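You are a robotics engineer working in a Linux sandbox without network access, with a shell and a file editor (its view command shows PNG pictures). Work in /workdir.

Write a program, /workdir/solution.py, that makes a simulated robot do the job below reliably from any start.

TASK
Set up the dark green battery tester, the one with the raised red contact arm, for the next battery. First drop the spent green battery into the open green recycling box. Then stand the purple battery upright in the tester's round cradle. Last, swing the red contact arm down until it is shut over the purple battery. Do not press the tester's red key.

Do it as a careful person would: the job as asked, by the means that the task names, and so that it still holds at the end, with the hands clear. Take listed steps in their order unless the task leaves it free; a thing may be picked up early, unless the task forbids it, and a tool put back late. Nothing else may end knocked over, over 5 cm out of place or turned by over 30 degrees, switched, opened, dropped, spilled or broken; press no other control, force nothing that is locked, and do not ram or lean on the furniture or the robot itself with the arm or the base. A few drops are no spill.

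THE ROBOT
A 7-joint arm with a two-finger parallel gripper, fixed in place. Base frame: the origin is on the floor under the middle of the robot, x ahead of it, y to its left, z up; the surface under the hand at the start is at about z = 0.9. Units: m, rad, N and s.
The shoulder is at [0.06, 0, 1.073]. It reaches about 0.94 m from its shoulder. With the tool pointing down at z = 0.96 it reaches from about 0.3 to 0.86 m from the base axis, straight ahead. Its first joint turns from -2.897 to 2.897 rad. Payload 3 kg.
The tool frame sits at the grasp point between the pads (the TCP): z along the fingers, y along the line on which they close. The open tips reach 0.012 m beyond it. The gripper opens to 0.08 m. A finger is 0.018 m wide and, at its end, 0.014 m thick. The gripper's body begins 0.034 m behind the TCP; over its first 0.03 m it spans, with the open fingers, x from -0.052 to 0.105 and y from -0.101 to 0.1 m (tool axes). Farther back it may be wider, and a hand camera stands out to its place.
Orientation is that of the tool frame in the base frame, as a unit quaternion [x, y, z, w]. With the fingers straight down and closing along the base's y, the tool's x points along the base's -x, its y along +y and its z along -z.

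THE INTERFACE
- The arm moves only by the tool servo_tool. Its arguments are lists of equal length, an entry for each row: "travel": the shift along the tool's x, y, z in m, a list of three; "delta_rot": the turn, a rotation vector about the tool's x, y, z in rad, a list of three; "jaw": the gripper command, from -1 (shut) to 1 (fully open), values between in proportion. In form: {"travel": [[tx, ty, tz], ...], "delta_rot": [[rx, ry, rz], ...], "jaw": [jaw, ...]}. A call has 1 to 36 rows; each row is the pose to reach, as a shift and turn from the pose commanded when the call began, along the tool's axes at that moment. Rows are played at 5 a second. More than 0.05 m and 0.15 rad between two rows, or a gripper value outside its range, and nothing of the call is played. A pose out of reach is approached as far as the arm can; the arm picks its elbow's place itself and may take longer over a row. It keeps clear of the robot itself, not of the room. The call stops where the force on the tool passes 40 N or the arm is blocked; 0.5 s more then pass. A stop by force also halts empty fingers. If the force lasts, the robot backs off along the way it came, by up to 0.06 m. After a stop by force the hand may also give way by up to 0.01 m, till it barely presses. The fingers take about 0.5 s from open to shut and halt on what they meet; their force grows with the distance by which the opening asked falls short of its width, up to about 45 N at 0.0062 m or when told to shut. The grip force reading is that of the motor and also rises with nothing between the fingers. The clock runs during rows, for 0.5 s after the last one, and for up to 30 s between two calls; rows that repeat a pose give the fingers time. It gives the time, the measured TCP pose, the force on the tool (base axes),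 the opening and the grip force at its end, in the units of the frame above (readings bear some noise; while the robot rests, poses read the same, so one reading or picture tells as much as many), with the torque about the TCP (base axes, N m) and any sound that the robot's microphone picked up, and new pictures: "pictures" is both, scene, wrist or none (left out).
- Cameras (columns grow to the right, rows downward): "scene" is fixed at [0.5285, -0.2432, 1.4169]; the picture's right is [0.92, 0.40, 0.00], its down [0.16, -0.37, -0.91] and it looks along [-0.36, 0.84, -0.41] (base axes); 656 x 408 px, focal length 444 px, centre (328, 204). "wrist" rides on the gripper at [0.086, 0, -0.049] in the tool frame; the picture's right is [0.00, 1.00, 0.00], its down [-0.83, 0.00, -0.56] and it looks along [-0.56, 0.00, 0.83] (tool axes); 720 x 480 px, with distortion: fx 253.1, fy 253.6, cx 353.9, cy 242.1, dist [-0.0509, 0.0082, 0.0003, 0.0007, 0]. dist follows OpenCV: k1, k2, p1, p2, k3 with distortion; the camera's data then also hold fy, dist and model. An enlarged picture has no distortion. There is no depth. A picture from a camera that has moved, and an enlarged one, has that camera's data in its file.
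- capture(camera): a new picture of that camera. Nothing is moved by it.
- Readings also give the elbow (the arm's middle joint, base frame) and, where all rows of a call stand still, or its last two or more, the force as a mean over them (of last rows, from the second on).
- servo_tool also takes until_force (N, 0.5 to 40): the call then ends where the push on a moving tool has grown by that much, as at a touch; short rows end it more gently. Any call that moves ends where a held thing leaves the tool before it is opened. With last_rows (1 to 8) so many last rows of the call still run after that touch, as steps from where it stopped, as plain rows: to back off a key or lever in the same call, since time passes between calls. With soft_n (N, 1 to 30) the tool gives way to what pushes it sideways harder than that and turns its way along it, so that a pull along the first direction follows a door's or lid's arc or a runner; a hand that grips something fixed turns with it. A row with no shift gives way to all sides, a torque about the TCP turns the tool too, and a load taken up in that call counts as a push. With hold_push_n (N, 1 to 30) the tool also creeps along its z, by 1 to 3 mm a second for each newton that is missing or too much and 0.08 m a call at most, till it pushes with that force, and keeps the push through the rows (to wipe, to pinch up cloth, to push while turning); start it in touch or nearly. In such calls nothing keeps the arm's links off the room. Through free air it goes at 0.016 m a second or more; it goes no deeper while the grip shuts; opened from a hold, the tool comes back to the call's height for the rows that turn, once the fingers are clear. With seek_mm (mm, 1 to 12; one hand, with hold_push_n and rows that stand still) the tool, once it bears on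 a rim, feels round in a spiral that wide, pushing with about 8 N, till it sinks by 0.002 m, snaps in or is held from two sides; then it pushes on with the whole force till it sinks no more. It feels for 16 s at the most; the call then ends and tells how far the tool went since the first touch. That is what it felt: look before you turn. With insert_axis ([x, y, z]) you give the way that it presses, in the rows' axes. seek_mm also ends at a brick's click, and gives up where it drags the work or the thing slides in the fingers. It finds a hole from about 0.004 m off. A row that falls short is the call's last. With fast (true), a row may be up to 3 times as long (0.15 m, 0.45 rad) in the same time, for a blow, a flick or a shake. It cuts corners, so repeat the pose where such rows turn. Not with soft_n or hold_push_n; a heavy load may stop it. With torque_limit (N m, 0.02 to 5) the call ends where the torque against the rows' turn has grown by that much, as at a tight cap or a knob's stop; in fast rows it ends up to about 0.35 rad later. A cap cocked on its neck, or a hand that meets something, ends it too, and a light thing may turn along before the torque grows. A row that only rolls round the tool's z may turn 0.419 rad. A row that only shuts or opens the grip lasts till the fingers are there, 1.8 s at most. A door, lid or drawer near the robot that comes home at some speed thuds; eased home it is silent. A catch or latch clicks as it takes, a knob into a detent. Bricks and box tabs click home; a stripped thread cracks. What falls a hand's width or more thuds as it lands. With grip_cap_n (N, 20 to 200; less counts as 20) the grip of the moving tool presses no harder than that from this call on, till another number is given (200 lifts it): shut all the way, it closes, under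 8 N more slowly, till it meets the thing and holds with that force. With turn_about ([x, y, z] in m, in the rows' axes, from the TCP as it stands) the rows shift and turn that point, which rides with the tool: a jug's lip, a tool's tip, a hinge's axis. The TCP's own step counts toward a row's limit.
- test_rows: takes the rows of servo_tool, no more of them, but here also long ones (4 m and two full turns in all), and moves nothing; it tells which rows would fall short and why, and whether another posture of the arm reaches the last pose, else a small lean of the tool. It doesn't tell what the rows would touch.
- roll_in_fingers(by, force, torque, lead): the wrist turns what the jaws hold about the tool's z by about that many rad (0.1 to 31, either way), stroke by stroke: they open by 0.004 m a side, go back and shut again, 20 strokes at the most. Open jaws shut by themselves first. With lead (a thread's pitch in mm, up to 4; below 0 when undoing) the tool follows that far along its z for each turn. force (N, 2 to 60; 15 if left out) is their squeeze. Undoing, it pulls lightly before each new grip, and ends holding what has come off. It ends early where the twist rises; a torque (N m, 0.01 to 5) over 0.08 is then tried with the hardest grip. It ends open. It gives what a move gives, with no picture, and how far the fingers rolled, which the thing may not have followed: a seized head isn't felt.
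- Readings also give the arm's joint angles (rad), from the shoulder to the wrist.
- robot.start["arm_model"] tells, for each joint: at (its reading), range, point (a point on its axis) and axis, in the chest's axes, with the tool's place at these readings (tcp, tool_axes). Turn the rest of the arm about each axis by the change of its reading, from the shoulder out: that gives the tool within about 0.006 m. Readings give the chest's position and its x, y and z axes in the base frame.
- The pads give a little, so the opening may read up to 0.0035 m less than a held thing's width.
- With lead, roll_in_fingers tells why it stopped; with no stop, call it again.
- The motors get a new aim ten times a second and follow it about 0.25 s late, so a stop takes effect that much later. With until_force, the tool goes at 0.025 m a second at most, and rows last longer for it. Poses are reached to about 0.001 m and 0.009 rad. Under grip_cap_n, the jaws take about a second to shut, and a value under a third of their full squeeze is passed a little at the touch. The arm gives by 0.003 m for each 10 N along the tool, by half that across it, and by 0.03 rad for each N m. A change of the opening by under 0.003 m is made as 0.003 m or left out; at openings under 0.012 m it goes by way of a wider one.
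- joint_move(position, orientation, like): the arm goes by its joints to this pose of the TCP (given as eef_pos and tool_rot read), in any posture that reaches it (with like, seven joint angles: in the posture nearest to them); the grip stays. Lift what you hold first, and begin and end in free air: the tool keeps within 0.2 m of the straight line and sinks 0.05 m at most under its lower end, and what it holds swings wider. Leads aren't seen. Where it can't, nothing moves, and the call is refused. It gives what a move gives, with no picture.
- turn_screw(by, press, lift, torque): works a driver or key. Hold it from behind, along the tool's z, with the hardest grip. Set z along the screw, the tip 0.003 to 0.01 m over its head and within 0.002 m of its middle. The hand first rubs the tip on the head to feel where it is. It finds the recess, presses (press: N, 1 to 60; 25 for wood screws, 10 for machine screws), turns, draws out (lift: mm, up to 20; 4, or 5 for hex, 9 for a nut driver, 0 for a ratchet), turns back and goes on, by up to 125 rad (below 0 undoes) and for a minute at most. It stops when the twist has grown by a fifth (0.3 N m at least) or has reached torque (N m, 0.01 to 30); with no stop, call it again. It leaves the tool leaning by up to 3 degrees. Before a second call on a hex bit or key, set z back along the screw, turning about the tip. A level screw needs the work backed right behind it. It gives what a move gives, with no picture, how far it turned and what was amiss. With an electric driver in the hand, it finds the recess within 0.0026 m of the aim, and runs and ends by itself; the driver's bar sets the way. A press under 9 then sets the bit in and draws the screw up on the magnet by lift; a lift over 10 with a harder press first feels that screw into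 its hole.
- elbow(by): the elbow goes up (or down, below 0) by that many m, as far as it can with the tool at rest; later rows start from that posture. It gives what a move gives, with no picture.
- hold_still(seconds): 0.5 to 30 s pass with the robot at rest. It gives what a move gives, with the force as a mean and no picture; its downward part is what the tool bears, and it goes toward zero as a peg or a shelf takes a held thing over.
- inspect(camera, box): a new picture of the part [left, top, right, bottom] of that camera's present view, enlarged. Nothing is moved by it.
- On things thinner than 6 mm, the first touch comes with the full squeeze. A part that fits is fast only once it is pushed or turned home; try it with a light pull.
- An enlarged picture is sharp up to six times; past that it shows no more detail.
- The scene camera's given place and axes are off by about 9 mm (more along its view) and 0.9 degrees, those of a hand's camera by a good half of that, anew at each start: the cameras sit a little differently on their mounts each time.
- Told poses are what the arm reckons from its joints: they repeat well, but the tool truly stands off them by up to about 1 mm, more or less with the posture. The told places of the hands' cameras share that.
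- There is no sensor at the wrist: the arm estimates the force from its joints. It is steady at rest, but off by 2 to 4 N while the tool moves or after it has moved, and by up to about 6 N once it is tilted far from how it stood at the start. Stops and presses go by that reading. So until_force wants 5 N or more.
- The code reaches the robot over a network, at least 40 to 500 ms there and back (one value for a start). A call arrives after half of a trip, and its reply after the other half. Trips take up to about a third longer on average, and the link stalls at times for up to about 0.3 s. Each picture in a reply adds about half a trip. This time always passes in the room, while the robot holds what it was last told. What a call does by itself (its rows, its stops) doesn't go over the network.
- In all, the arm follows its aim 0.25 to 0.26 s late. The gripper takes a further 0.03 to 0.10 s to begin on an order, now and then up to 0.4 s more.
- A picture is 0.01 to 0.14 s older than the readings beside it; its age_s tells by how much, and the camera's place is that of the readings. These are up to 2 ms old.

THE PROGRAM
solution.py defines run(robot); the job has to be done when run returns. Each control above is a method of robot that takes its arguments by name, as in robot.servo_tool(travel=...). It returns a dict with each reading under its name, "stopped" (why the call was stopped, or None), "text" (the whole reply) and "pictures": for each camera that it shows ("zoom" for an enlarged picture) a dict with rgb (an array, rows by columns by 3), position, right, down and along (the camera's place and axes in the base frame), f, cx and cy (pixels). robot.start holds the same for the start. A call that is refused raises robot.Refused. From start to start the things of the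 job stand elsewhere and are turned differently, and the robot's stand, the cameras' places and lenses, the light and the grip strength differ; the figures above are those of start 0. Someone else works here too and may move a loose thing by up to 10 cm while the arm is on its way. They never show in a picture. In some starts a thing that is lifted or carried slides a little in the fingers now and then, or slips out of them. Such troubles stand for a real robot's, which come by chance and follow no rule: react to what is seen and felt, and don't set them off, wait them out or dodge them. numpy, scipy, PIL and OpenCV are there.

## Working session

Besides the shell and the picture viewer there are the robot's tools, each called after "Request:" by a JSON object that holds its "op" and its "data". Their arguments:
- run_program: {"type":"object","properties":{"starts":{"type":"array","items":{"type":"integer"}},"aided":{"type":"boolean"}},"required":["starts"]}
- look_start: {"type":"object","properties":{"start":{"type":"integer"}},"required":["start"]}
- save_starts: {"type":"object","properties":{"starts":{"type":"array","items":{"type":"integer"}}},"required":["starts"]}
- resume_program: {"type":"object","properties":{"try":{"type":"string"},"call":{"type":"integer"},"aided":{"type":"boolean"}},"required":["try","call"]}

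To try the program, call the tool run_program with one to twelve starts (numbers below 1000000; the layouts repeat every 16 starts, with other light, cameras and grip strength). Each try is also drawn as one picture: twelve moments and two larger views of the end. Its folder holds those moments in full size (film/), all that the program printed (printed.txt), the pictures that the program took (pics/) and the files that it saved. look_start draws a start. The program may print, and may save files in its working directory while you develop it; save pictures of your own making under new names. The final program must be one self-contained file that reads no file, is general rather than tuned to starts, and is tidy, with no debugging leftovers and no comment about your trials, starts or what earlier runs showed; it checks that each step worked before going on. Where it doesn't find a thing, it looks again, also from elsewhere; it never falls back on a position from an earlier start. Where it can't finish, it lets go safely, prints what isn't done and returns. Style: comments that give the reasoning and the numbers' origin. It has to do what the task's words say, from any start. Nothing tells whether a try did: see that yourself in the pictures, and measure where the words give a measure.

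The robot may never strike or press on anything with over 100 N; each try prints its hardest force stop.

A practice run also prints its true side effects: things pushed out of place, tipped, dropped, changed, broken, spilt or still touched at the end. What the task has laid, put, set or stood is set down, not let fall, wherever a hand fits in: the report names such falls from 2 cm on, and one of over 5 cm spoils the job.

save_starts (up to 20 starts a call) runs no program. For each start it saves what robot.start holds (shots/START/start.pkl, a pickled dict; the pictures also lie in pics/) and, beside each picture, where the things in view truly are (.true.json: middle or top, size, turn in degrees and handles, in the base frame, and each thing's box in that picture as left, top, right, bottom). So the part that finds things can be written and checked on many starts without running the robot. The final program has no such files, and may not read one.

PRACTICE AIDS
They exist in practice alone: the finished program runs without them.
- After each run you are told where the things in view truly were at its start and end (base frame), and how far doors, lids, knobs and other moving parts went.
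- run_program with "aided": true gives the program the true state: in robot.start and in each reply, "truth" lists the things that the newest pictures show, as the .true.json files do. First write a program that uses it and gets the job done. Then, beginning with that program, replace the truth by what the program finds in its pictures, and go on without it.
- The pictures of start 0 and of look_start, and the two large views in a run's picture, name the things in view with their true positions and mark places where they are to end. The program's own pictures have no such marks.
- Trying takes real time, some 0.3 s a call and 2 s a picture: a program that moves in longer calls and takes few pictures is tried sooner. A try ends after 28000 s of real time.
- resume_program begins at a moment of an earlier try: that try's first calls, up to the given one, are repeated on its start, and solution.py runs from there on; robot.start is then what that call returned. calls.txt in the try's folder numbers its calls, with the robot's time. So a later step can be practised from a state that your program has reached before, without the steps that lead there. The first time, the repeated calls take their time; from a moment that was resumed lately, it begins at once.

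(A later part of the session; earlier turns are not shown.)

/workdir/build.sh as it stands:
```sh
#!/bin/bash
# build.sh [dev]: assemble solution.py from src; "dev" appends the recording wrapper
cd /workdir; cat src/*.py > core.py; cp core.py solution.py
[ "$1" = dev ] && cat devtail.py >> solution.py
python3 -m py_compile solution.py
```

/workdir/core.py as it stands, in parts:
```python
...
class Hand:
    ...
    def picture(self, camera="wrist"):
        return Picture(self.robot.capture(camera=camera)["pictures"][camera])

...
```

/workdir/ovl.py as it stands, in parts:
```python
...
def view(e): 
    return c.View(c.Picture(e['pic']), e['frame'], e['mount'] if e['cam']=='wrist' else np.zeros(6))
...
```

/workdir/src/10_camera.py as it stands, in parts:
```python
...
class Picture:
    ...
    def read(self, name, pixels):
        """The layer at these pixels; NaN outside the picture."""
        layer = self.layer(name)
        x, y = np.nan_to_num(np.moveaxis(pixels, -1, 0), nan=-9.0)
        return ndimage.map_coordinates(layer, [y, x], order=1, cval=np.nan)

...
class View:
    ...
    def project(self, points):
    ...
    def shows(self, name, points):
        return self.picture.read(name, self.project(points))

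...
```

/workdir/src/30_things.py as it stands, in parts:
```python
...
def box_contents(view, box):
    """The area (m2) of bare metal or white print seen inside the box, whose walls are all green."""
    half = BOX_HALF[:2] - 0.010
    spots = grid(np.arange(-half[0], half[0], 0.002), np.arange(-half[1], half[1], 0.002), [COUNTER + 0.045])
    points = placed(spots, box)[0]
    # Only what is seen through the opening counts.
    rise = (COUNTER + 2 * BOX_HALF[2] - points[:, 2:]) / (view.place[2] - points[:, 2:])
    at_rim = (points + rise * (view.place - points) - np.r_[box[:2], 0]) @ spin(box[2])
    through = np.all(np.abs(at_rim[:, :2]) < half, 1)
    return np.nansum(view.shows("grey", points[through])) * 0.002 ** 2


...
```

```bash
cd /workdir && python3 - <<'E'
s=open('src/30_things.py').read()
s=s.replace('''    return np.nansum(view.shows("grey", points[through])) * 0.002 ** 2''','''    pixels = view.project(points[through])
    # The pale fingers fill the picture from 80 rows under its centre on.
    return np.nansum(view.picture.read("grey", pixels[pixels[:, 1] < view.centre[1] + 80])) * 0.002 ** 2''')
open('src/30_things.py','w').write(s)
E
./build.sh dev
cat > summ.py <<'E'
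import sys,re,glob
for run in sorted(glob.glob(f'runs/{sys.argv[1]}_start*'),key=lambda r:int(r.split('start')[1])):
    L=open(run+'/log.txt').read().split('\n'); ev=[]
    for l in L:
        s=l.strip()
        if 'STOP' in s and not 'changed by as much' in s: ev.append('STOP@'+re.search(r'#\d+',s)[0]+re.search(r'\[.*?\]',s)[0]+s.split('STOP')[1][16:50])
        elif s.startswith('>pick'): ev.append(s[1:].replace(' ax [0 0 1]',''))
        elif s.startswith(('>put_down','>recover','>swing')): ev.append(s[1:].split()[0])
        elif s.startswith(('=travel False','=pick False','=seat ','=drop_into_box','=gauge_held False','=plan_grasp None')): ev.append(' '.join(s[1:].split()[:2]))
        elif s.startswith(('=box_contents','=arm_angle')): ev.append(s[1:].rsplit('(',1)[0])
        elif 'KEY' in s: ev.append('KEY')
        elif 'Error' in s: ev.append(s)
    print(run[5:],'|',' > '.join(ev),'|',open(run+'/printed.txt').read().strip()[-110:].split('\n')[-1])
E
```

```text
(no output)
```

Request:
{"op": "run_program", "data": {"starts": [0,1,2,3,4,6], "aided": true}}

```text
start 0: the program ran to its end; ended at 198 s after 198 calls; force stops 0; side effects: cell box was pushed out of place; cell is still touched; picture: runs/010_start0/film.png
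truly, at the start (base frame, m): battery middle [0.267, 0.536, 0.965], turned -135.0 degrees; battery recycling box middle [0.361, 0.636, 0.965], turned -47.0 degrees; battery middle [0.307, 0.218, 0.93], turned 119.0 degrees; battery cradle top [0.267, 0.536, 0.935], turned -45.0 degrees; battery tester contact arm middle [0.307, 0.576, 1.052], turned to 105.0 degrees (shut 0.0, open 105.0); soap press lever middle [0.042, 0.65, 1.217], turned to -0.0 degrees (shut 0.0, open 55.0); soap press ram middle [0.069, 0.677, 1.051], slid to 0.0 (shut 0.0, open 0.037); battery test key middle [0.304, 0.46, 0.942], slid to -0.0 (shut 0.0, open 0.003); soap press punch middle [0.069, 0.677, 1.001], slid to -0.0 (shut 0.0, open 0.01); soap bar middle [-0.013, 0.477, 0.913], turned -45.0 degrees; light bulb middle [0.38, 0.281, 0.956], turned -135.0 degrees; duster middle [0.207, 0.867, 1.309], its own corners [[0.125, 0.938, 1.238], [0.271, 0.789, 1.242], [0.284, 0.801, 1.24], [0.139, 0.95, 1.242]], 13% lying open; soap bar middle [-0.091, 0.555, 0.913], turned -45.0 degrees
truly, at the end (base frame, m): battery recycling box middle [0.33, 0.692, 0.965], turned -48.0 degrees; battery middle [0.268, 0.536, 1.01], turned 178.0 degrees; battery cradle top [0.267, 0.536, 0.935], turned -45.0 degrees; battery tester contact arm middle [0.307, 0.576, 1.052], turned to 105.0 degrees (shut 0.0, open 105.0); battery test key middle [0.304, 0.46, 0.942], slid to -0.0 (shut 0.0, open 0.003); light bulb middle [0.38, 0.281, 0.956], turned -135.0 degrees; soap press lever middle [0.042, 0.65, 1.217], turned to -0.0 degrees (shut 0.0, open 55.0); light bulb middle [0.437, 0.225, 0.956], turned -135.0 degrees; bulb test key middle [0.55, 0.274, 0.957], slid to -0.0 (shut 0.0, open 0.003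); light bulb middle [0.494, 0.168, 0.956], turned -135.0 degrees; duster middle [0.207, 0.867, 1.309], its own corners [[0.125, 0.938, 1.238], [0.271, 0.789, 1.242], [0.284, 0.801, 1.24], [0.139, 0.95, 1.242]], 13% lying open
truly, parts that move: battery tester contact arm turns from 0 (shut) to 105 (open) degrees: 105 at the start, 105 to 105 on the way, 105 at the end; soap press lever turns from 0 (shut) to 55 (open) degrees: -0 at the start, -0 to -0 on the way, -0 at the end; soap press ram slides from 0 (shut) to 37 (open) mm: 0 at the start, 0 to 0 on the way, 0 at the end; battery test key slides from 0 (shut) to 3 (open) mm: -0 at the start, -0 to -0 on the way, -0 at the end; soap press punch slides from 0 (shut) to 10 (open) mm: -0 at the start, -0 to -0 on the way, -0 at the end; bulb test key slides from 0 (shut) to 3 (open) mm: -0 at the start, -0 to -0 on the way, -0 at the end; engraver head slides from -50 (shut) to 105 (open) mm: 100 at the start, 100 to 100 on the way, 100 at the end; engraver quill slides from 0 (shut) to 6 (open) mm: -0 at the start, -0 to -0 on the way, -0 at the end
Stopped: there is no room to set the battery down. Not done: stand the purple battery in the cradle; shut the contact arm.

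start 1: the program ran to its end; ended at 106 s after 78 calls; force stops 0; side effects: none; picture: runs/010_start1/film.png
truly, at the start (base frame, m): battery middle [0.267, 0.536, 0.965], turned -135.0 degrees; battery recycling box middle [0.486, 0.536, 0.965], turned -45.0 degrees; battery middle [0.228, 0.312, 0.93], turned -177.0 degrees; battery cradle top [0.267, 0.536, 0.935], turned -45.0 degrees; battery tester contact arm middle [0.307, 0.576, 1.052], turned to 105.0 degrees (shut 0.0, open 105.0); light bulb middle [0.38, 0.281, 0.956], turned -135.0 degrees; battery test key middle [0.304, 0.46, 0.942], slid to -0.0 (shut 0.0, open 0.003); soap press lever middle [0.042, 0.65, 1.217], turned to -0.0 degrees (shut 0.0, open 55.0); light bulb middle [0.437, 0.225, 0.956], turned -135.0 degrees; bulb test key middle [0.55, 0.274, 0.957], slid to -0.0 (shut 0.0, open 0.003); light bulb middle [0.494, 0.168, 0.956], turned -135.0 degrees; soap press ram middle [0.069, 0.677, 1.051], slid to 0.0 (shut 0.0, open 0.037)
truly, at the end (base frame, m): battery recycling box middle [0.486, 0.536, 0.965], turned -45.0 degrees; battery middle [0.267, 0.537, 0.965], turned -161.0 degrees; battery cradle top [0.267, 0.536, 0.935], turned -45.0 degrees; battery tester contact arm middle [0.262, 0.531, 1.005], turned to 1.4 degrees (shut 0.0, open 105.0); battery test key middle [0.304, 0.46, 0.942], slid to -0.0 (shut 0.0, open 0.003); light bulb middle [0.38, 0.281, 0.956], turned -135.0 degrees; soap press lever middle [0.042, 0.65, 1.217], turned to -0.0 degrees (shut 0.0, open 55.0); soap bar middle [0.045, 0.419, 0.913], turned -45.0 degrees; light bulb middle [0.437, 0.225, 0.956], turned -135.0 degrees; soap press ram middle [0.069, 0.677,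 1.051], slid to 0.0 (shut 0.0, open 0.037); soap press punch middle [0.069, 0.677, 1.001], slid to -0.0 (shut 0.0, open 0.01); soap bar middle [-0.033, 0.497, 0.913], turned -45.0 degrees; light bulb middle [0.494, 0.168, 0.956], turned -135.0 degrees; bulb test key middle [0.55, 0.274, 0.957], slid to -0.0 (shut 0.0, open 0.003)
truly, parts that move: battery tester contact arm turns from 0 (shut) to 105 (open) degrees: 105 at the start, 1.4 to 105 on the way, 1.4 at the end; battery test key slides from 0 (shut) to 3 (open) mm: -0 at the start, -0 to -0 on the way, -0 at the end; soap press lever turns from 0 (shut) to 55 (open) degrees: -0 at the start, -0 to -0 on the way, -0 at the end; bulb test key slides from 0 (shut) to 3 (open) mm: -0 at the start, -0 to -0 on the way, -0 at the end; soap press ram slides from 0 (shut) to 37 (open) mm: 0 at the start, 0 to 0 on the way, 0 at the end; soap press punch slides from 0 (shut) to 10 (open) mm: -0 at the start, -0 to -0 on the way, -0 at the end
Done.

start 2: the program ran to its end; ended at 129 s after 100 calls; force stops 0; side effects: none; picture: runs/010_start2/film.png
truly, at the start (base frame, m): battery middle [0.267, 0.536, 0.965], turned -135.0 degrees; battery recycling box middle [0.46, 0.563, 0.965], turned -45.0 degrees; battery middle [0.264, 0.198, 0.93], turned -60.0 degrees; battery cradle top [0.267, 0.536, 0.935], turned -45.0 degrees; battery tester contact arm middle [0.307, 0.576, 1.052], turned to 105.0 degrees (shut 0.0, open 105.0); soap press lever middle [0.042, 0.65, 1.217], turned to -0.0 degrees (shut 0.0, open 55.0); soap press ram middle [0.069, 0.677, 1.051], slid to 0.0 (shut 0.0, open 0.037); soap press punch middle [0.069, 0.677, 1.001], slid to -0.0 (shut 0.0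, open 0.01); soap bar middle [0.018, 0.446, 0.913], turned -45.0 degrees; battery test key middle [0.304, 0.46, 0.942], slid to -0.0 (shut 0.0, open 0.003); soap bar middle [-0.06, 0.524, 0.913], turned -45.0 degrees; light bulb middle [0.38, 0.281, 0.956], turned -135.0 degrees; duster middle [0.207, 0.867, 1.309], its own corners [[0.125, 0.938, 1.238], [0.271, 0.789, 1.242], [0.284, 0.801, 1.24], [0.139, 0.95, 1.242]], 13% lying open
truly, at the end (base frame, m): battery recycling box middle [0.46, 0.563, 0.965], turned -45.0 degrees; battery middle [0.268, 0.537, 0.965], turned -23.0 degrees; battery cradle top [0.267, 0.536, 0.935], turned -45.0 degrees; battery tester contact arm middle [0.262, 0.531, 1.005], turned to 1.4 degrees (shut 0.0, open 105.0); battery test key middle [0.304, 0.46, 0.942], slid to -0.0 (shut 0.0, open 0.003); light bulb middle [0.38, 0.281, 0.956], turned -135.0 degrees; soap press lever middle [0.042, 0.65, 1.217], turned to -0.0 degrees (shut 0.0, open 55.0); light bulb middle [0.437, 0.225, 0.956], turned -135.0 degrees; soap bar middle [0.018, 0.446, 0.913], turned -45.0 degrees; soap press ram middle [0.069, 0.677, 1.051], slid to 0.0 (shut 0.0, open 0.037); soap press punch middle [0.069, 0.677, 1.001], slid to -0.0 (shut 0.0, open 0.01); light bulb middle [0.494, 0.168, 0.956], turned -135.0 degrees; bulb test key middle [0.55, 0.274, 0.957], slid to -0.0 (shut 0.0, open 0.003); soap bar middle [-0.06, 0.524, 0.913], turned -45.0 degrees
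truly, parts that move: battery tester contact arm turns from 0 (shut) to 105 (open) degrees: 105 at the start, 1.4 to 105 on the way, 1.4 at the end; soap press lever turns from 0 (shut) to 55 (open) degrees: -0 at the start, -0 to -0 on the way, -0 at the end; soap press ram slides from 0 (shut) to 37 (open) mm: 0 at the start, 0 to 0 on the way, 0 at the end; soap press punch slides from 0 (shut) to 10 (open) mm: -0 at the start, -0 to -0 on the way, -0 at the end; battery test key slides from 0 (shut) to 3 (open) mm: -0 at the start, -0 to -0 on the way, -0 at the end; bulb test key slides from 0 (shut) to 3 (open) mm: -0 at the start, -0 to -0 on the way, -0 at the end
Done.

start 3: the program ran to its end; ended at 125 s after 115 calls; force stops 0; side effects: none; picture: runs/010_start3/film.png
truly, at the start (base frame, m): battery middle [0.303, 0.571, 0.965], turned -135.0 degrees; battery recycling box middle [0.494, 0.599, 0.965], turned -45.0 degrees; battery middle [0.11, 0.332, 0.93], turned -135.0 degrees; battery cradle top [0.303, 0.571, 0.935], turned -45.0 degrees; battery tester contact arm middle [0.342, 0.611, 1.052], turned to 105.0 degrees (shut 0.0, open 105.0); light bulb middle [0.472, 0.26, 0.956], turned -135.0 degrees; light bulb middle [0.416, 0.317, 0.956], turned -135.0 degrees; light bulb middle [0.529, 0.204, 0.956], turned -135.0 degrees; bulb test key middle [0.585, 0.31, 0.957], slid to -0.0 (shut 0.0, open 0.003); soap cube middle [0.57, 0.44, 1.533], turned -47.0 degrees; soap cube middle [0.643, 0.374, 1.533], turned -48.0 degrees; paint tin middle [0.628, 0.105, 0.956], turned -45.0 degrees; paint tin middle [0.543, 0.02, 0.956], turned -45.0 degrees; soap cube middle [0.502, 0.51, 1.533], turned -48.0 degrees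; soap cube middle [0.711, 0.304, 1.533], turned -44.0 degrees; battery test key middle [0.339, 0.495, 0.942], slid to -0.0 (shut 0.0, open 0.003)
truly, at the end (base frame, m): battery recycling box middle [0.494, 0.599, 0.965], turned -45.0 degrees; battery middle [0.303, 0.572, 0.965], turned -149.0 degrees; battery cradle top [0.303, 0.571, 0.935], turned -45.0 degrees; battery tester contact arm middle [0.298, 0.566, 1.006], turned to 2.8 degrees (shut 0.0, open 105.0); battery test key middle [0.339, 0.495, 0.942], slid to -0.0 (shut 0.0, open 0.003); light bulb middle [0.416, 0.317, 0.956], turned -135.0 degrees; soap press ram middle [0.105, 0.713, 1.051], slid to 0.0 (shut 0.0, open 0.037); soap bar middle [0.052, 0.482, 0.913], turned -45.0 degrees; soap press punch middle [0.105, 0.713, 1.001], slid to -0.0 (shut 0.0, open 0.01); soap press lever middle [0.078, 0.686, 1.217], turned to -0.0 degrees (shut 0.0, open 55.0); light bulb middle [0.472, 0.26, 0.956], turned -135.0 degrees; soap bar middle [-0.026, 0.56, 0.913], turned -45.0 degrees; bulb test key middle [0.585, 0.31, 0.957], slid to -0.0 (shut 0.0, open 0.003); light bulb middle [0.529, 0.204, 0.956], turned -135.0 degrees
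truly, parts that move: battery tester contact arm turns from 0 (shut) to 105 (open) degrees: 105 at the start, 1.4 to 105 on the way, 2.8 at the end; bulb test key slides from 0 (shut) to 3 (open) mm: -0 at the start, -0 to -0 on the way, -0 at the end; battery test key slides from 0 (shut) to 3 (open) mm: -0 at the start, -0 to -0 on the way, -0 at the end; soap press lever turns from 0 (shut) to 55 (open) degrees: -0 at the start, -0 to -0 on the way, -0 at the end; soap press ram slides from 0 (shut) to 37 (open) mm: 0 at the start, 0 to 0 on the way, 0 at the end; soap press punch slides from 0 (shut) to 10 (open) mm: -0 at the start, -0 to -0 on the way, -0 at the end
Stopped: the contact arm is not seen shut over the purple battery. Not done: shut the contact arm.

start 4: the program ran to its end; ended at 228 s after 295 calls; force stops 0; side effects: none; picture: runs/010_start4/film.png
truly, at the start (base frame, m): battery middle [0.267, 0.536, 0.965], turned -135.0 degrees; battery recycling box middle [0.492, 0.53, 0.965], turned -45.0 degrees; battery middle [0.303, 0.129, 0.93], turned -66.0 degrees; battery cradle top [0.267, 0.536, 0.935], turned -45.0 degrees; battery tester contact arm middle [0.307, 0.576, 1.052], turned to 105.0 degrees (shut 0.0, open 105.0); soap press lever middle [0.042, 0.65, 1.217], turned to -0.0 degrees (shut 0.0, open 55.0); battery test key middle [0.304, 0.46, 0.942], slid to -0.0 (shut 0.0, open 0.003); light bulb middle [0.38, 0.281, 0.956], turned -135.0 degrees; soap press ram middle [0.069, 0.677, 1.051], slid to 0.0 (shut 0.0, open 0.037); light bulb middle [0.437, 0.225, 0.956], turned -135.0 degrees
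truly, at the end (base frame, m): battery recycling box middle [0.492, 0.53, 0.965], turned -45.0 degrees; battery middle [0.179, 0.393, 0.917], turned -44.0 degrees; battery cradle top [0.267, 0.536, 0.935], turned -45.0 degrees; battery tester contact arm middle [0.307, 0.576, 1.052], turned to 105.0 degrees (shut 0.0, open 105.0); soap bar middle [0.05, 0.414, 0.913], turned -45.0 degrees; battery test key middle [0.304, 0.46, 0.942], slid to -0.0 (shut 0.0, open 0.003); light bulb middle [0.38, 0.281, 0.956], turned -135.0 degrees; soap bar middle [-0.028, 0.491, 0.913], turned -45.0 degrees; light bulb middle [0.437, 0.225, 0.956], turned -135.0 degrees; soap press ram middle [0.069, 0.677, 1.051], slid to 0.0 (shut 0.0, open 0.037); soap press punch middle [0.069, 0.677, 1.001], slid to -0.0 (shut 0.0, open 0.01); soap press lever middle [0.042, 0.65, 1.217], turned to -0.0 degrees (shut 0.0, open 55.0); light bulb middle [0.494, 0.168, 0.956], turned -135.0 degrees; bulb test key middle [0.55, 0.274, 0.957], slid to -0.0 (shut 0.0, open 0.003)
truly, parts that move: battery tester contact arm turns from 0 (shut) to 105 (open) degrees: 105 at the start, 105 to 105 on the way, 105 at the end; soap press lever turns from 0 (shut) to 55 (open) degrees: -0 at the start, -0 to -0 on the way, -0 at the end; battery test key slides from 0 (shut) to 3 (open) mm: -0 at the start, -0 to -0 on the way, -0 at the end; soap press ram slides from 0 (shut) to 37 (open) mm: 0 at the start, 0 to 0 on the way, 0 at the end; bulb test key slides from 0 (shut) to 3 (open) mm: -0 at the start, -0 to -0 on the way, -0 at the end; soap press punch slides from 0 (shut) to 10 (open) mm: -0 at the start, -0 to -0 on the way, -0 at the end
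Stopped: the purple battery is not to be seen. Not done: stand the purple battery in the cradle; shut the contact arm.

start 6: the program ran to its end; ended at 112 s after 96 calls; force stops 0; side effects: none; picture: runs/010_start6/film.png
truly, at the start (base frame, m): battery middle [0.267, 0.536, 0.965], turned -135.0 degrees; battery recycling box middle [0.44, 0.57, 0.965], turned -129.0 degrees; battery middle [0.311, 0.303, 0.93], turned -145.0 degrees; battery cradle top [0.267, 0.536, 0.935], turned -45.0 degrees; battery tester contact arm middle [0.307, 0.576, 1.052], turned to 105.0 degrees (shut 0.0, open 105.0); light bulb middle [0.38, 0.281, 0.956], turned -135.0 degrees; light bulb middle [0.437, 0.225, 0.956], turned -135.0 degrees; light bulb middle [0.494, 0.168, 0.956], turned -135.0 degrees; battery test key middle [0.304, 0.46, 0.942], slid to -0.0 (shut 0.0, open 0.003); bulb test key middle [0.55, 0.274, 0.957], slid to -0.0 (shut 0.0, open 0.003)
truly, at the end (base frame, m): battery recycling box middle [0.44, 0.57, 0.965], turned -129.0 degrees; battery middle [0.267, 0.537, 0.965], turned -100.0 degrees; battery cradle top [0.267, 0.536, 0.935], turned -45.0 degrees; battery tester contact arm middle [0.262, 0.531, 1.006], turned to 2.7 degrees (shut 0.0, open 105.0); battery test key middle [0.304, 0.46, 0.942], slid to -0.0 (shut 0.0, open 0.003); light bulb middle [0.38, 0.281, 0.956], turned -135.0 degrees; soap press punch middle [0.069, 0.677, 1.001], slid to -0.0 (shut 0.0, open 0.01); soap press lever middle [0.042, 0.65, 1.217], turned to -0.0 degrees (shut 0.0, open 55.0); light bulb middle [0.437, 0.225, 0.956], turned -135.0 degrees; bulb test key middle [0.55, 0.274, 0.957], slid to -0.0 (shut 0.0, open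 0.003); light bulb middle [0.494, 0.168, 0.956], turned -135.0 degrees
truly, parts that move: battery tester contact arm turns from 0 (shut) to 105 (open) degrees: 105 at the start, 1.4 to 105 on the way, 2.7 at the end; battery test key slides from 0 (shut) to 3 (open) mm: -0 at the start, -0 to -0 on the way, -0 at the end; bulb test key slides from 0 (shut) to 3 (open) mm: -0 at the start, -0 to -0 on the way, -0 at the end; soap press lever turns from 0 (shut) to 55 (open) degrees: -0 at the start, -0 to -0 on the way, -0 at the end; soap press ram slides from 0 (shut) to 37 (open) mm: 0 at the start, 0 to 0 on the way, 0 at the end; soap press punch slides from 0 (shut) to 10 (open) mm: -0 at the start, -0 to -0 on the way, -0 at the end
Stopped: the contact arm is not seen shut over the purple battery. Not done: shut the contact arm.
```

```bash
cd /workdir && python3 summ.py 010 | cut -c1-1500; cat > sh.sh <<'E'
#!/bin/bash
# sh.sh run from-regex to-regex
sed -n "/$2/,/$3/p" runs/$1/log.txt | grep -v ">sight\|=sight\|=travel True\|>plan\|>gauge\|=gauge_held True\|>release" | sed 's/; cr\[[^]]*\]//; s/ ([0-9.]*s)$//; s/^ *//; s/ wrist//; s/ ax \[0 0 1\]//; s/; arm 105.0//; s/ servo//' | cut -c1-${4:-170}
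E
chmod +x sh.sh; ./sh.sh 010_start0 '>drop_into' '>load_purple'
```

```text
010_start0 | pick green B([0 0 0.965]) > drop_into_box True > box_contents 0.0011  > pick purple B([-0.1969 -0.2517 0.93]) > STOP@#64[-0.0212 -0.0008 1.02 0.0023 0.3517]7: the held thing left the tool; t > travel False > seat False > recover > pick purple B([-0.1186 0.0008 0.9165] ax [-0.998 -0.06 0]) > seat False > recover > put_down > pick purple B([-0.1645 -0.0624 0.9165] ax [-0.347 0.938 0]) > seat False > recover > put_down > pick purple B([-0.158 -0.0588 0.9165] ax [-0.337 0.942 0]) > STOP@#126[-0.0462 -0.0024 1.02 -0.0016 0.8238]6: the held thing left the tool; t > travel False > seat False > recover > pick purple B([-0.1421 0.0121 0.9165] ax [-0.974 0.227 0]) > seat False > recover > put_down > pick purple B([-0.1582 -0.0593 0.9165] ax [-0.337 0.942 0]) > seat False > recover > put_down | re is no room to set the battery down. Not done: stand the purple battery in the cradle; shut the contact arm.
010_start1 | pick green B([0 0 0.965]) > drop_into_box True > box_contents 0.001  > pick purple B([-0.1834 -0.1276 0.93]) > seat True > swing > arm_angle (0.0087, 0.6639)  | Done.
010_start2 | pick green B([0 0 0.965]) > drop_into_box True > box_contents 0.001  > pick purple B([-0.241 -0.2339 0.93]) > seat True > swing > arm_angle (0.0087, 0.6351)  | Done.
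010_start3 | pick green B([0 0 0.965]) > drop_into_box True > box_contents 0.0006  > pick purple B([-0.3052 -0.0353 0.93]) > pick False > recover > pick purple B([-0.2262 -0.0174 0.93]) > seat True > swing > arm_angle (0.0262, 0.5652)  > swing > arm_angle (0.0698, 0.5814)  > swing > arm_angle (0.0262, 0.5844)  | Stopped: the contact arm is not seen shut over the purple battery. Not done: shut the contact arm.
010_start4 | pick green B([0 0 0.965]) > drop_into_box True > box_contents 0.0009  > pick purple B([-0.2615 -0.2985 0.93]) > STOP@#80[-0.1221 -0.0189 1.019 0.0657 0.4975]17: the held thing left the tool;  > travel False > seat False > recover > pick purple B([-0.1973 -0.091 0.9165] ax [0.89 0.456 0]) > seat False > recover > put_down > STOP@#106[-0.1742 -0.0744 0.9693 -0.2183 -0.0044]9: the held thing left the tool; t > travel False > pick purple B([-0.1757 -0.0914 0.9165] ax [-1 0 0]) > seat False > recover > put_down > pick purple B([-0.1555 -0.0588 0.9165] ax [-0.347 0.938 0]) > seat False > recover > put_down > pick purple B([-0.161 -0.0603 0.9165] ax [-0.365 0.931 0]) > seat False > recover > put_down > pick purple B([-0.1707 -0.0641 0.9165] ax [-0.333 0.943 0]) > seat False > recover > put_down > STOP@#227[-0.1416 -0.051 0.9765 -0.0036 0.8121]8: the held thing left the tool; t > travel False > pick purple B([-0.1649 -0.0386 0.9165] ax [-1 -0.03 0]) > pick False > recover > travel False > travel False > travel False > travel False > travel False > travel False > travel False |  the purple battery is not to be seen. Not done: stand the purple battery in the cradle; shut the contact arm.
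010_start6 | pick green B([0 0 0.965]) > drop_into_box True > box_contents 0.0011  > pick purple B([-0.1337 -0.1921 0.93]) > seat True > swing > arm_angle (0.0262, 0.6057)  > swing > arm_angle (0.0262, 0.6083)  > swing > arm_angle (0.0262, 0.6042)  | Stopped: the contact arm is not seen shut over the purple battery. Not done: shut the contact arm.
>drop_into_box
>travel [0.1435 0.0033 1.107 -0.5236 0.5]
#27 r14 t 26.4 [0.1444 0.0037 1.107 -0.5258 0.5006] F [1.6 1.9 -1.5] w 0.033 g 45.2  
#28 PIC 7 ery[0.1439 0.0039 1.097] t0; box[0.1369 0.0039 0.965] t0; ery[-0.1969 -0.2535 0.93] t0
=spot_box ([0.126 0.0055 1.74], 0.7991)
>travel [0.1261 0.0055 1.107 -0.5236 0.5]
#31 r1 t 27.9 [0.1266 0.0059 1.106 -0.5257 0.4987] F [1.3 0.8 -1.2] w 0.033 g 45.3  
#32 PIC 8 ery[0.1263 0.006 1.097] t0; box[0.1369 0.0039 0.965] t0; ery[-0.1969 -0.2535 0.93] t0
=spot_box ([0.1399 0.002 1.534], 0.8416)
>travel [0.14 0.0019 1.107 -0.7854 0.5]
#35 r3 t 29.9 [0.1396 0.0023 1.107 -0.781 0.4972] F [0.9 -0.2 -0.9] w 0.033 g 45.1  
#36 PIC 9 ery[0.1397 0.0025 1.097] t0; box[0.1369 0.0039 0.965] t0; ery[-0.1969 -0.2535 0.93] t0
=spot_box ([0.1401 0.0025 1.548], 0.839)
#37 r1 t 31.3 [0.1403 0.0021 1.097 -0.7878 0.4972] F [1 -0 -0.3] w 0.033 g 45.2  
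#38 r1 t 32.3 [0.1403 0.0021 1.097 -0.7873 0.4972] F [1.1 -0.2 0.9] w 0.062 g 0.1  heard: thud
#39 r1 t 33.1 [0.14 0.0012 1.107 -0.7878 0.4972] F [0.8 -0.2 0.1] w 0.062 g 0.1  
=drop_into_box True
>box_has_battery
>travel [0.1114 0.1097 1.07 1.833 0]
#42 r35 t 41.9 [0.1115 0.1097 1.07 1.83 -0.0039] F [0.6 -0.7 -0.3] w 0.062 g 0  
#43 PIC 10 ery[0.1531 0.0499 0.934] t0; box[0.1546 0.0654 0.965] t0; ery[-0.1969 -0.2535 0.93] t0
=spot_box ([0.1518 0.0648 1.512], 0.8542)
=box_contents 0.0011
=box_has_battery True
>load_purple
```

```bash
cd /workdir && ./sh.sh 010_start0 '>load_purple' '#130 ' 150 | grep -v "spot_box\|seated_score" | sed 's/ery\[0.15[^;]*; //; s/box\[[^;]*; //' | head -120; ls runs/010_start0/film
```

```text
>load_purple
>pick purple B([-0.1969 -0.2517 0.93])
#44 r1 t 43.3 [0.1112 0.1097 1.07 1.83 -0.0039] F [0.5 -0.8 -0.1] w 0.062 g 0  
#45 test would fall short: row 4, 5 (row 4: the arm would meet the robot's body; short by 0.048 m and 0.192 rad; another posture of the arm reaches th
#46 test would fall short: row 5, 6 (row 5: the arm would meet the robot's body; short by 0.045 m and 0.192 rad; another posture of the arm reaches th
#47 test would fall short: row 5, 6 (row 5: the arm would meet the robot's body; short by 0.03 m and 0.157 rad; another posture of the arm reaches the
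#48 test would fall short: row 4, 5 (row 4: the arm would meet the robot's body; short by 0.039 m and 0.122 rad; another posture of the arm reaches th
#49 test would fall short: row 4, 5 (row 4: the arm would meet the robot's body; short by 0.006 m and 0.017 rad; another posture of the arm reaches th
#50 test would fall short: row 7 (row 7: the arm would meet the robot's body; short by 0.017 m and 0.0 rad; another posture of the arm reaches the las
#51 test would fall short: row 6 (row 6: the arm would meet the robot's body; short by 0.055 m and 0.0 rad; no clear posture reaches the last pose fro
=plan_grasp [-0.1969 -0.2517 0.94 -0.5236 0.35]
>travel [-0.2133 -0.2423 0.9917 -0.5236 0.35]
#54 r35 t 53 [-0.2124 -0.2437 0.9908 -0.5244 0.349] F [2.7 -0.4 0.8] w 0.062 g 0  
#55 PIC 11 ery[-0.1969 -0.2535 0.93] t0
=spot_battery (B([-0.1993 -0.2517 0.93]), 0.8179)
#56 r6 t 56 [-0.1979 -0.2522 0.9394 -0.5225 0.3489] F [2 -0.1 0] w 0.062 g 0.1  
#57 r1 t 57.6 [-0.198 -0.2522 0.9394 -0.5221 0.3492] F [1.8 -0.2 0] w 0.032 g 45  
#58 r3 t 58.8 [-0.1994 -0.2522 0.9652 -0.5225 0.3489] F [1.1 0.6 -2.4] w 0.032 g 45.1  
=pick True
>seat
>travel [-0.1136 -0.005 0.9744 0 0.3492]
#61 r11 t 61.9 [-0.1139 -0.0047 0.974 -0.0007 0.3482] F [1 -0 -2.7] w 0.032 g 45.5  
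#62 PIC 12 ery[-0.1127 -0.0053 0.965] t1
=refine_purple (B([-0.1134 -0.0044 0.9646] ax [0.002 0.012 1]), 0.8369)
>travel [-0.0005 -0.0004 1.019 0 0.3498]
#64 r8 t 64.4 [-0.0212 -0.0008 1.02 0.0023 0.3517] F [1.1 -0.9 -0.3] w 0 g 35 STOP stopped in row 7: the held thing left the tool; the commanded pose 
=travel False
=seat False
>recover
#65 r1 t 65.2 [-0.0215 -0.0006 1.03 0.0022 0.3535] F [1.6 -0.7 0.1] w 0 g 34.8  
#66 r1 t 66.5 [-0.0216 -0.0006 1.03 0.0022 0.3535] F [1.6 -0.7 0.2] w 0.0622 g 0  
#67 r3 t 67.7 [-0.0407 -0.0013 1.082 0.0017 0.3546] F [0.8 -0.2 -0.1] w 0.0622 g 0  
>find purple
#68 PIC 13 ery[-0.1198 0.0004 0.917] t90
=spot_battery (None, 0)
>travel [-0.0615 -0.0013 1.178 0.0017 0.3546]
#70 r3 t 69.4 [-0.0616 -0.0016 1.178 0.0014 0.3559] F [1.4 0.3 -0.8] w 0.0622 g 0  
#71 PIC 14 ery[-0.1198 0.0004 0.917] t90
=spot_battery (B([-0.1186 0.0008 0.9165] ax [-0.998 -0.06 0]), 0.5495)
=find B([-0.1186 0.0008 0.9165] ax [-0.998 -0.06 0])
>pick purple B([-0.1186 0.0008 0.9165] ax [-0.998 -0.06 0])
#72 r1 t 70.6 [-0.0613 -0.0014 1.178 0.0014 0.3559] F [1.3 0.2 -0.5] w 0.0622 g 0.1  
#73 test would fall short: row 7, 8 (row 7: the arm would meet the robot's body; short by 0.002 m and 0.279 rad; no clear posture reaches the last pos
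#74 test would fall short: row 7, 8 (row 7: joint 6, 7 at its end (1 is at the shoulder); short by 0.004 m and 0.454 rad; no clear posture reaches the
#75 test would fall short: row 7, 8 (row 7: the arm would meet the robot's body; short by 0.004 m and 0.681 rad; another posture of the arm reaches th
#76 test would fall short: row 7, 8 (row 7: the arm would meet the robot's body; short by 0.004 m and 0.681 rad; another posture of the arm reaches th
=plan_grasp [-0.1186 0.0008 0.9185 0.06 0]
>travel [-0.1186 0.0008 0.9735 0.06 0]
#79 r7 t 73.4 [-0.1186 0.0011 0.974 0.0614 0.0018] F [0.3 -0.1 -0.2] w 0.0622 g 0  
#80 PIC 15 ery[-0.1198 0.0004 0.917] t90
=spot_battery (B([-0.1205 0.0008 0.9165] ax [-1 -0.03 0]), 0.8481)
#81 r6 t 76.5 [-0.1207 0.0006 0.9183 0.0614 0.0018] F [0.6 0.3 -0.8] w 0.0622 g 0  
#82 r1 t 77.7 [-0.1205 0.0005 0.9186 0.0614 0.0018] F [0.1 0.4 -0.2] w 0.032 g 44.4  
#83 r3 t 79 [-0.1207 0.0008 0.9435 0.0614 -0.0055] F [1.2 -0.8 -2.6] w 0.032 g 45  
=pick True
>seat
=seat False
>recover
>put_down
>travel [-0.16 -0.0599 0.9336 -1.222 0.0018]
#86 r16 t 83.2 [-0.1606 -0.0602 0.9339 -1.219 -0.0015] F [-0.3 0.7 -1.6] w 0.0318 g 44.9  
#87 r6 t 85 [-0.1598 -0.06 0.9195 -1.219 -0.0015] F [-0.6 0.5 3.3] w 0.0318 g 44.5 STOP stopped in row 6: the force on the tool changed by as much as 
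#88 r1 t 86.5 [-0.1598 -0.06 0.9195 -1.219 -0.0015] F [0.6 1 0.7] w 0.0617 g 0  
#89 r3 t 87.7 [-0.1601 -0.0593 0.974 -1.219 0.0009] F [1.6 0.5 -0.8] w 0.0617 g 0.1  
>find purple
#90 PIC 16 ery[-0.1651 -0.0633 0.917] t90
=spot_battery (B([-0.1645 -0.0624 0.9165] ax [-0.347 0.938 0]), 0.8516)
=find B([-0.1645 -0.0624 0.9165] ax [-0.347 0.938 0])
>pick purple B([-0.1645 -0.0624 0.9165] ax [-0.347 0.938 0])
#91 r1 t 88.8 [-0.1602 -0.0594 0.9741 -1.219 -0.0015] F [1.6 0.3 -0.5] w 0.0617 g 0.2  
#92 test would fall short: row 7, 8 (row 7: the arm would meet the robot's body; short by 0.003 m and 2.217 rad; another posture of the arm reaches th
#93 test would fall short: row 7, 8 (row 7: the arm would meet the robot's body; short by 0.003 m and 2.234 rad; another posture of the arm reaches th
#94 test would fall short: row 7, 8 (row 7: the arm would meet the robot's body; short by 0.002 m and 2.234 rad; another posture of the arm reaches th
#95 test would fall short: row 7, 8 (row 7: the arm would meet the robot's body; short by 0.003 m and 2.251 rad; another posture of the arm reaches th
#96 test would fall short: row 7, 8 (row 7: the arm would meet the robot's body; short by 0.003 m and 2.199 rad; another posture of the arm reaches th
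#97 test would fall short: row 7, 8 (row 7: the arm would meet the robot's body; short by 0.003 m and 2.217 rad; another posture of the arm reaches th
#98 test would fall short: row 7, 8 (row 7: the arm would meet the robot's body; short by 0.0 m and 2.199 rad; another posture of the arm reaches the 
=plan_grasp [-0.1645 -0.0624 0.9185 -1.216 0]
>travel [-0.1645 -0.0624 0.9735 -1.216 0]
#101 r1 t 90.7 [-0.1648 -0.0624 0.9741 -1.221 0.003] F [1.7 0.7 -0.2] w 0.0617 g 0.1  
#102 PIC 17 ery[-0.1651 -0.0633 0.917] t90
=spot_battery (B([-0.1645 -0.0628 0.9165] ax [-0.333 0.943 0]), 0.86)
#103 r6 t 93.8 [-0.1647 -0.0626 0.9185 -1.221 0.0035] F [0.8 -0.8 0] w 0.0617 g 0  
#104 r1 t 95.4 [-0.1646 -0.0626 0.9186 -1.221 0.0054] F [0.9 -0.8 0] w 0.032 g 44.6  
#105 r3 t 96.6 [-0.1649 -0.0627 0.9429 -1.219 -0.0015] F [1.3 -0.7 -1.2] w 0.032 g 44.3  
=pick True
>seat
=seat False
>recover
>put_down
>travel [-0.1601 -0.0598 0.9336 -1.222 0.0054]
#108 r1 t 97.7 [-0.1598 -0.0598 0.934 -1.219 0.0026] F [1.8 -0.4 -1.7] w 0.032 g 44.7  
#109 r6 t 99.6 [-0.1597 -0.0595 0.9185 -1.219 0.003] F [0.9 0.5 0.5] w 0.032 g 44.9 STOP stopped in row 6: the force on the tool changed by as much as
#110 r1 t 100.7 [-0.1601 -0.0593 0.9185 -1.219 0.0102] F [1.1 0.4 0.1] w 0.062 g 0.1  
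#111 r3 t 101.9 [-0.1609 -0.0594 0.9741 -1.219 0.0102] F [0.4 0.6 -0.7] w 0.062 g 0.1  
>find purple
#112 PIC 18 ery[-0.1587 -0.0597 0.917] t90
=spot_battery (B([-0.158 -0.0588 0.9165] ax [-0.337 0.942 0]), 0.8597)
=find B([-0.158 -0.0588 0.9165] ax [-0.337 0.942 0])
>pick purple B([-0.158 -0.0588 0.9165] ax [-0.337 0.942 0])
#113 r1 t 103 [-0.1608 -0.0593 0.9737 -1.219 0.0102] F [0.6 0.6 -0.7] w 0.062 g 0  
=plan_grasp [-0.1614 -0.0494 0.9195 1.914 -0.72]
>travel [-0.1736 -0.0152 0.9608 1.914 -0.72]
#116 r32 t 110.3 [-0.1737 -0.0152 0.9612 1.911 -0.7242] F [1 1.6 1.1] w 0.062 g 0  
#117 PIC 19 ery[-0.1587 -0.0597 0.917] t90
=spot_battery (B([-0.1594 -0.0598 0.9165] ax [-0.335 0.942 0]), 1)
#118 r6 t 113.4 [-0.1625 -0.05 0.9188 1.908 -0.7244] F [1.1 1.1 0.2] w 0.062 g 0  
#119 r1 t 115 [-0.1628 -0.0503 0.9191 1.914 -0.7191] F [1.7 0.6 0.1] w 0.0323 g 45.1  
#120 r3 t 116.2 [-0.163 -0.0509 0.944 1.911 -0.7212] F [1.7 0.3 -0.3] w 0.0323 g 45.4  
=pick True
>seat
>travel [-0.1176 -0.005 0.9751 0 0.8517]
#123 r26 t 123.5 [-0.1177 -0.0049 0.9751 0.0005 0.8499] F [1.4 1.7 -1.9] w 0.0323 g 44.8  
#124 PIC 20 ery[-0.1156 -0.0053 0.965] t0
=refine_purple (B([-0.1151 -0.0046 0.9644] ax [-0.039 0.01 0.999]), 0.8587)
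>travel [-0.0021 -0.0002 1.021 0 0.811]
#126 r8 t 125.7 [-0.0462 -0.0024 1.02 -0.0016 0.8238] F [2.4 0.3 -1.5] w 0 g 35.1 STOP stopped in row 6: the held thing left the tool; the commanded p
=travel False
=seat False
>recover
00_0s.png
01_12s.png
02_32s.png
03_53s.png
04_69s.png
05_83s.png
06_101s.png
07_116s.png
08_137s.png
09_155s.png
10_185s.png
11_198s.png
```

```bash
cd /workdir && ./sh.sh 010_start0 '#17[0-9] ' 'zzz' 150 | grep -v "spot_box" | sed 's/ery\[0.15[^;]*; //; s/box\[[^;]*; //' | tail -42; echo; ./sh.sh 010_start4 '#227 ' 'zzz' 150 | grep -v "spot_box\|seated" | sed 's/ery\[0.1[^;]*; //; s/box\[[^;]*; //' | awk '/test would/{n++; if(n%5!=1) next} {print}' | head -50
```

```text
=refine_purple (B([-0.1149 -0.0043 0.9645] ax [-0.047 0.01 0.999]), 0.9003)
>travel [-0.0024 -0.0002 1.02 0 0.8054]
#174 r8 t 178.6 [-0.0028 0.0001 1.021 0.001 0.8084] F [1.2 0.8 -2.8] w 0.032 g 44.9  
#175 PIC 30 ery[-0.0003 -0.0004 1.01] t3
=refine_purple (B([-0.0003 0.0003 1.01] ax [0.008 0.006 1]), 0.9637)
#176 r3 t 180.3 [-0.0031 0 1.002 0.0012 0.8167] F [2.3 0.8 -2.3] w 0.032 g 44.7  
#177 PIC 31 ery[-0.0003 -0.0004 0.991] t2
=refine_purple (B([-0.0006 -0 0.9909] ax [0.019 0.002 1]), 0.9113)
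#178 r9 t 182 [-0.0026 -0.0013 0.9938 0.0029 0.8363] F [2.3 -0.1 -2] w 0.032 g 44.9  
#179 PIC 32 ery[0.0004 -0.0011 0.983] t1
=seated_score 0.3654
#180 r3 t 183.4 [-0.0023 -0.0011 1.018 0.0029 0.8363] F [2.1 -0.1 -3.2] w 0.032 g 44.9  
#181 PIC 33 ery[0.0004 -0.0011 1.008] t1
=refine_purple (B([0.0005 -0.001 1.008] ax [-0.024 0.007 1]), 0.9186)
#182 r3 t 185.1 [-0.0024 0.0001 1.001 0.0019 0.8133] F [1.8 0.6 -3.2] w 0.032 g 44.5  
#183 PIC 34 ery[-0.0003 -0.0004 0.991] t2
=refine_purple (B([-0 0.0005 0.9907] ax [0.011 0.003 1]), 0.9214)
#184 r9 t 186.8 [-0.0031 -0.001 0.993 -0.0084 0.8249] F [2.3 0.5 -3.1] w 0.032 g 44.8  
#185 PIC 35 ery[-0.0003 -0.0018 0.983] t2
=seated_score 0.3678
#186 r3 t 188.2 [-0.0028 -0.0019 1.018 -0.0092 0.8243] F [2.5 0.8 -3.4] w 0.032 g 44.8  
#187 PIC 36 ery[-0.0003 -0.0018 1.007] t2
=refine_purple (B([-0.0003 -0.0015 1.007] ax [-0.01 0.007 1]), 0.9242)
#188 r3 t 189.8 [-0.0026 -0.0011 1.002 0.0059 0.8134] F [1.5 1.3 -2.8] w 0.032 g 44.9  
#189 PIC 37 ery[0.0004 -0.0011 0.991] t2
=refine_purple (B([-0.0002 -0.0007 0.9902] ax [0.025 0.003 1]), 0.9314)
#190 r9 t 191.5 [-0.0032 -0.0014 0.9928 0.0027 0.838] F [1.7 1.3 -2.6] w 0.032 g 44.5  
#191 PIC 38 ery[-0.0003 -0.0018 0.983] t1
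=seated_score 0.3727
#192 r3 t 192.9 [-0.0026 -0.0018 1.018 0.0023 0.8338] F [1.8 -0.1 -4.8] w 0.032 g 44.6  
#193 PIC 39 ery[-0.0003 -0.0018 1.008] t1
=refine_purple (B([0.0001 -0.0013 1.007] ax [-0.016 0.009 1]), 0.9501)
#194 r3 t 194.5 [-0.0023 -0.0006 1.002 -0.0045 0.8168] F [1.6 0.5 -3.6] w 0.032 g 43.9  
#195 PIC 40 ery[0.0004 -0.0011 0.991] t2
=refine_purple (B([0.0003 -0.0005 0.9911] ax [0.006 -0.002 1]), 0.9286)
#196 r9 t 196 [-0.0027 -0.0005 0.9956 -0.0044 0.8251] F [2.4 0.8 -3.3] w 0.032 g 44.5  
#197 PIC 41 ery[0.0004 -0.0011 0.985] t2
=seated_score 0.4164
#198 r3 t 197.4 [-0.0023 -0.0011 1.02 -0.0061 0.8254] F [1.9 0.8 -3.8] w 0.032 g 44.2  
=seat False
>recover
>put_down

#227 r10 t 207.5 [-0.1416 -0.051 0.9765 -0.0036 0.8121] F [-0.8 -1.3 0.4] w 0 g 28.1 STOP stopped in row 8: the held thing left the tool; the commande
=travel False
#228 r1 t 208.8 [-0.1415 -0.0505 0.9766 -0.0016 0.8101] F [-0.7 -1.3 0.7] w 0.0619 g 0.1  
#229 r3 t 210.2 [-0.1818 -0.0497 1.014 0.0002 0.814] F [1 -3.5 0.6] w 0.0619 g 0  
>find purple
#230 PIC 35 ery[-0.1628 -0.0382 0.917] t90
=spot_battery (B([-0.1649 -0.0386 0.9165] ax [-1 -0.03 0]), 0.5657)
=find B([-0.1649 -0.0386 0.9165] ax [-1 -0.03 0])
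>pick purple B([-0.1649 -0.0386 0.9165] ax [-1 -0.03 0])
#231 r1 t 211.6 [-0.1815 -0.0499 1.014 -0.0016 0.8101] F [0.8 -3.2 0.9] w 0.0619 g 0  
#232 test would fall short: row 3, 4, 5, 6, 7, 8 (row 3: joint 6, 7 at its end (1 is at the shoulder); short by 0.001 m and 0.122 rad; another posture
#237 test would fall short: row 3, 4, 5, 6, 7, 8 (row 3: joint 6, 7 at its end (1 is at the shoulder); short by 0.001 m and 0.122 rad; another posture
#242 test would fall short: row 3, 4, 5, 6, 7, 8 (row 3: joint 5, 6 at its end (1 is at the shoulder); short by 0.002 m and 0.244 rad; another posture
#247 test would fall short: row 2, 3, 4 (row 2: joint 5, 6 at its end (1 is at the shoulder); short by 0.013 m and 0.297 rad; another posture of the a
=pick False
>recover
#251 r1 t 216.8 [-0.1815 -0.0499 1.014 -0.0016 0.8101] F [0.6 -3.2 1] w 0.0619 g 0.1  
#252 r3 t 218.2 [-0.2214 -0.0496 1.052 -0.0009 0.8108] F [-0.5 -2 0.4] w 0.0619 g 0.1  
>find purple
#253 PIC 36 ery[-0.1628 -0.0382 0.917] t90
=spot_battery (B([-0.1472 -0.0377 0.9165] ax [-0.999 0.049 0]), 0.423)
>travel [-0.2649 -0.0496 1.133 -0.0009 0.8108]
#255 test would fall short: row 2, 3 (row 2: joint 5, 6 at its end (1 is at the shoulder); short by 0.031 m and 0.0 rad; another posture of the arm re
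=travel False
>travel [-0.18 0 1.12 -0.9 0.2]
#260 test would fall short: row 1, 2, 3 (row 1: joint 5, 6 at its end (1 is at the shoulder); short by 0.015 m and 0.175 rad; another posture of the a
#265 test would fall short: row 2, 3, 4, 5 (row 2: joint 5, 6 at its end (1 is at the shoulder); short by 0.018 m and 0.297 rad; another posture of th
=travel False
>travel [-0.2 -0.33 1.12 1.2 0.2]
#270 test would fall short: row 3, 4, 5, 6 (row 3: joint 5, 6 at its end (1 is at the shoulder); short by 0.005 m and 0.035 rad; another posture of th
=travel False
>travel [-0.2 -0.15 1.17 0 0]
#275 test would fall short: row 2, 3, 4 (row 2: joint 5, 6 at its end (1 is at the shoulder); short by 0.048 m and 0.279 rad; another posture of the a
=travel False
>travel [-0.18 0.02 1.15 0.7 0.2]
#280 test would fall short: row 2, 3, 4 (row 2: joint 5, 6 at its end (1 is at the shoulder); short by 0.022 m and 0.157 rad; another posture of the a
=travel False
>travel [0.08 -0.24 1.1 1.3 0]
#285 test would fall short: row 3, 4, 5, 6 (row 3: joint 5, 6 at its end (1 is at the shoulder); short by 0.054 m and 0.227 rad; another posture of th
=travel False
>travel [0.06 0.06 1.12 -0.7 0]
#290 test would fall short: row 1, 2, 3 (row 1: joint 5, 6 at its end (1 is at the shoulder); short by 0.045 m and 0.157 rad; another posture of the a
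#295 test would fall short: row 3, 4, 5, 6 (row 3: joint 6 at its end (1 is at the shoulder); short by 0.031 m and 0.157 rad; another posture of the a
=travel False
```

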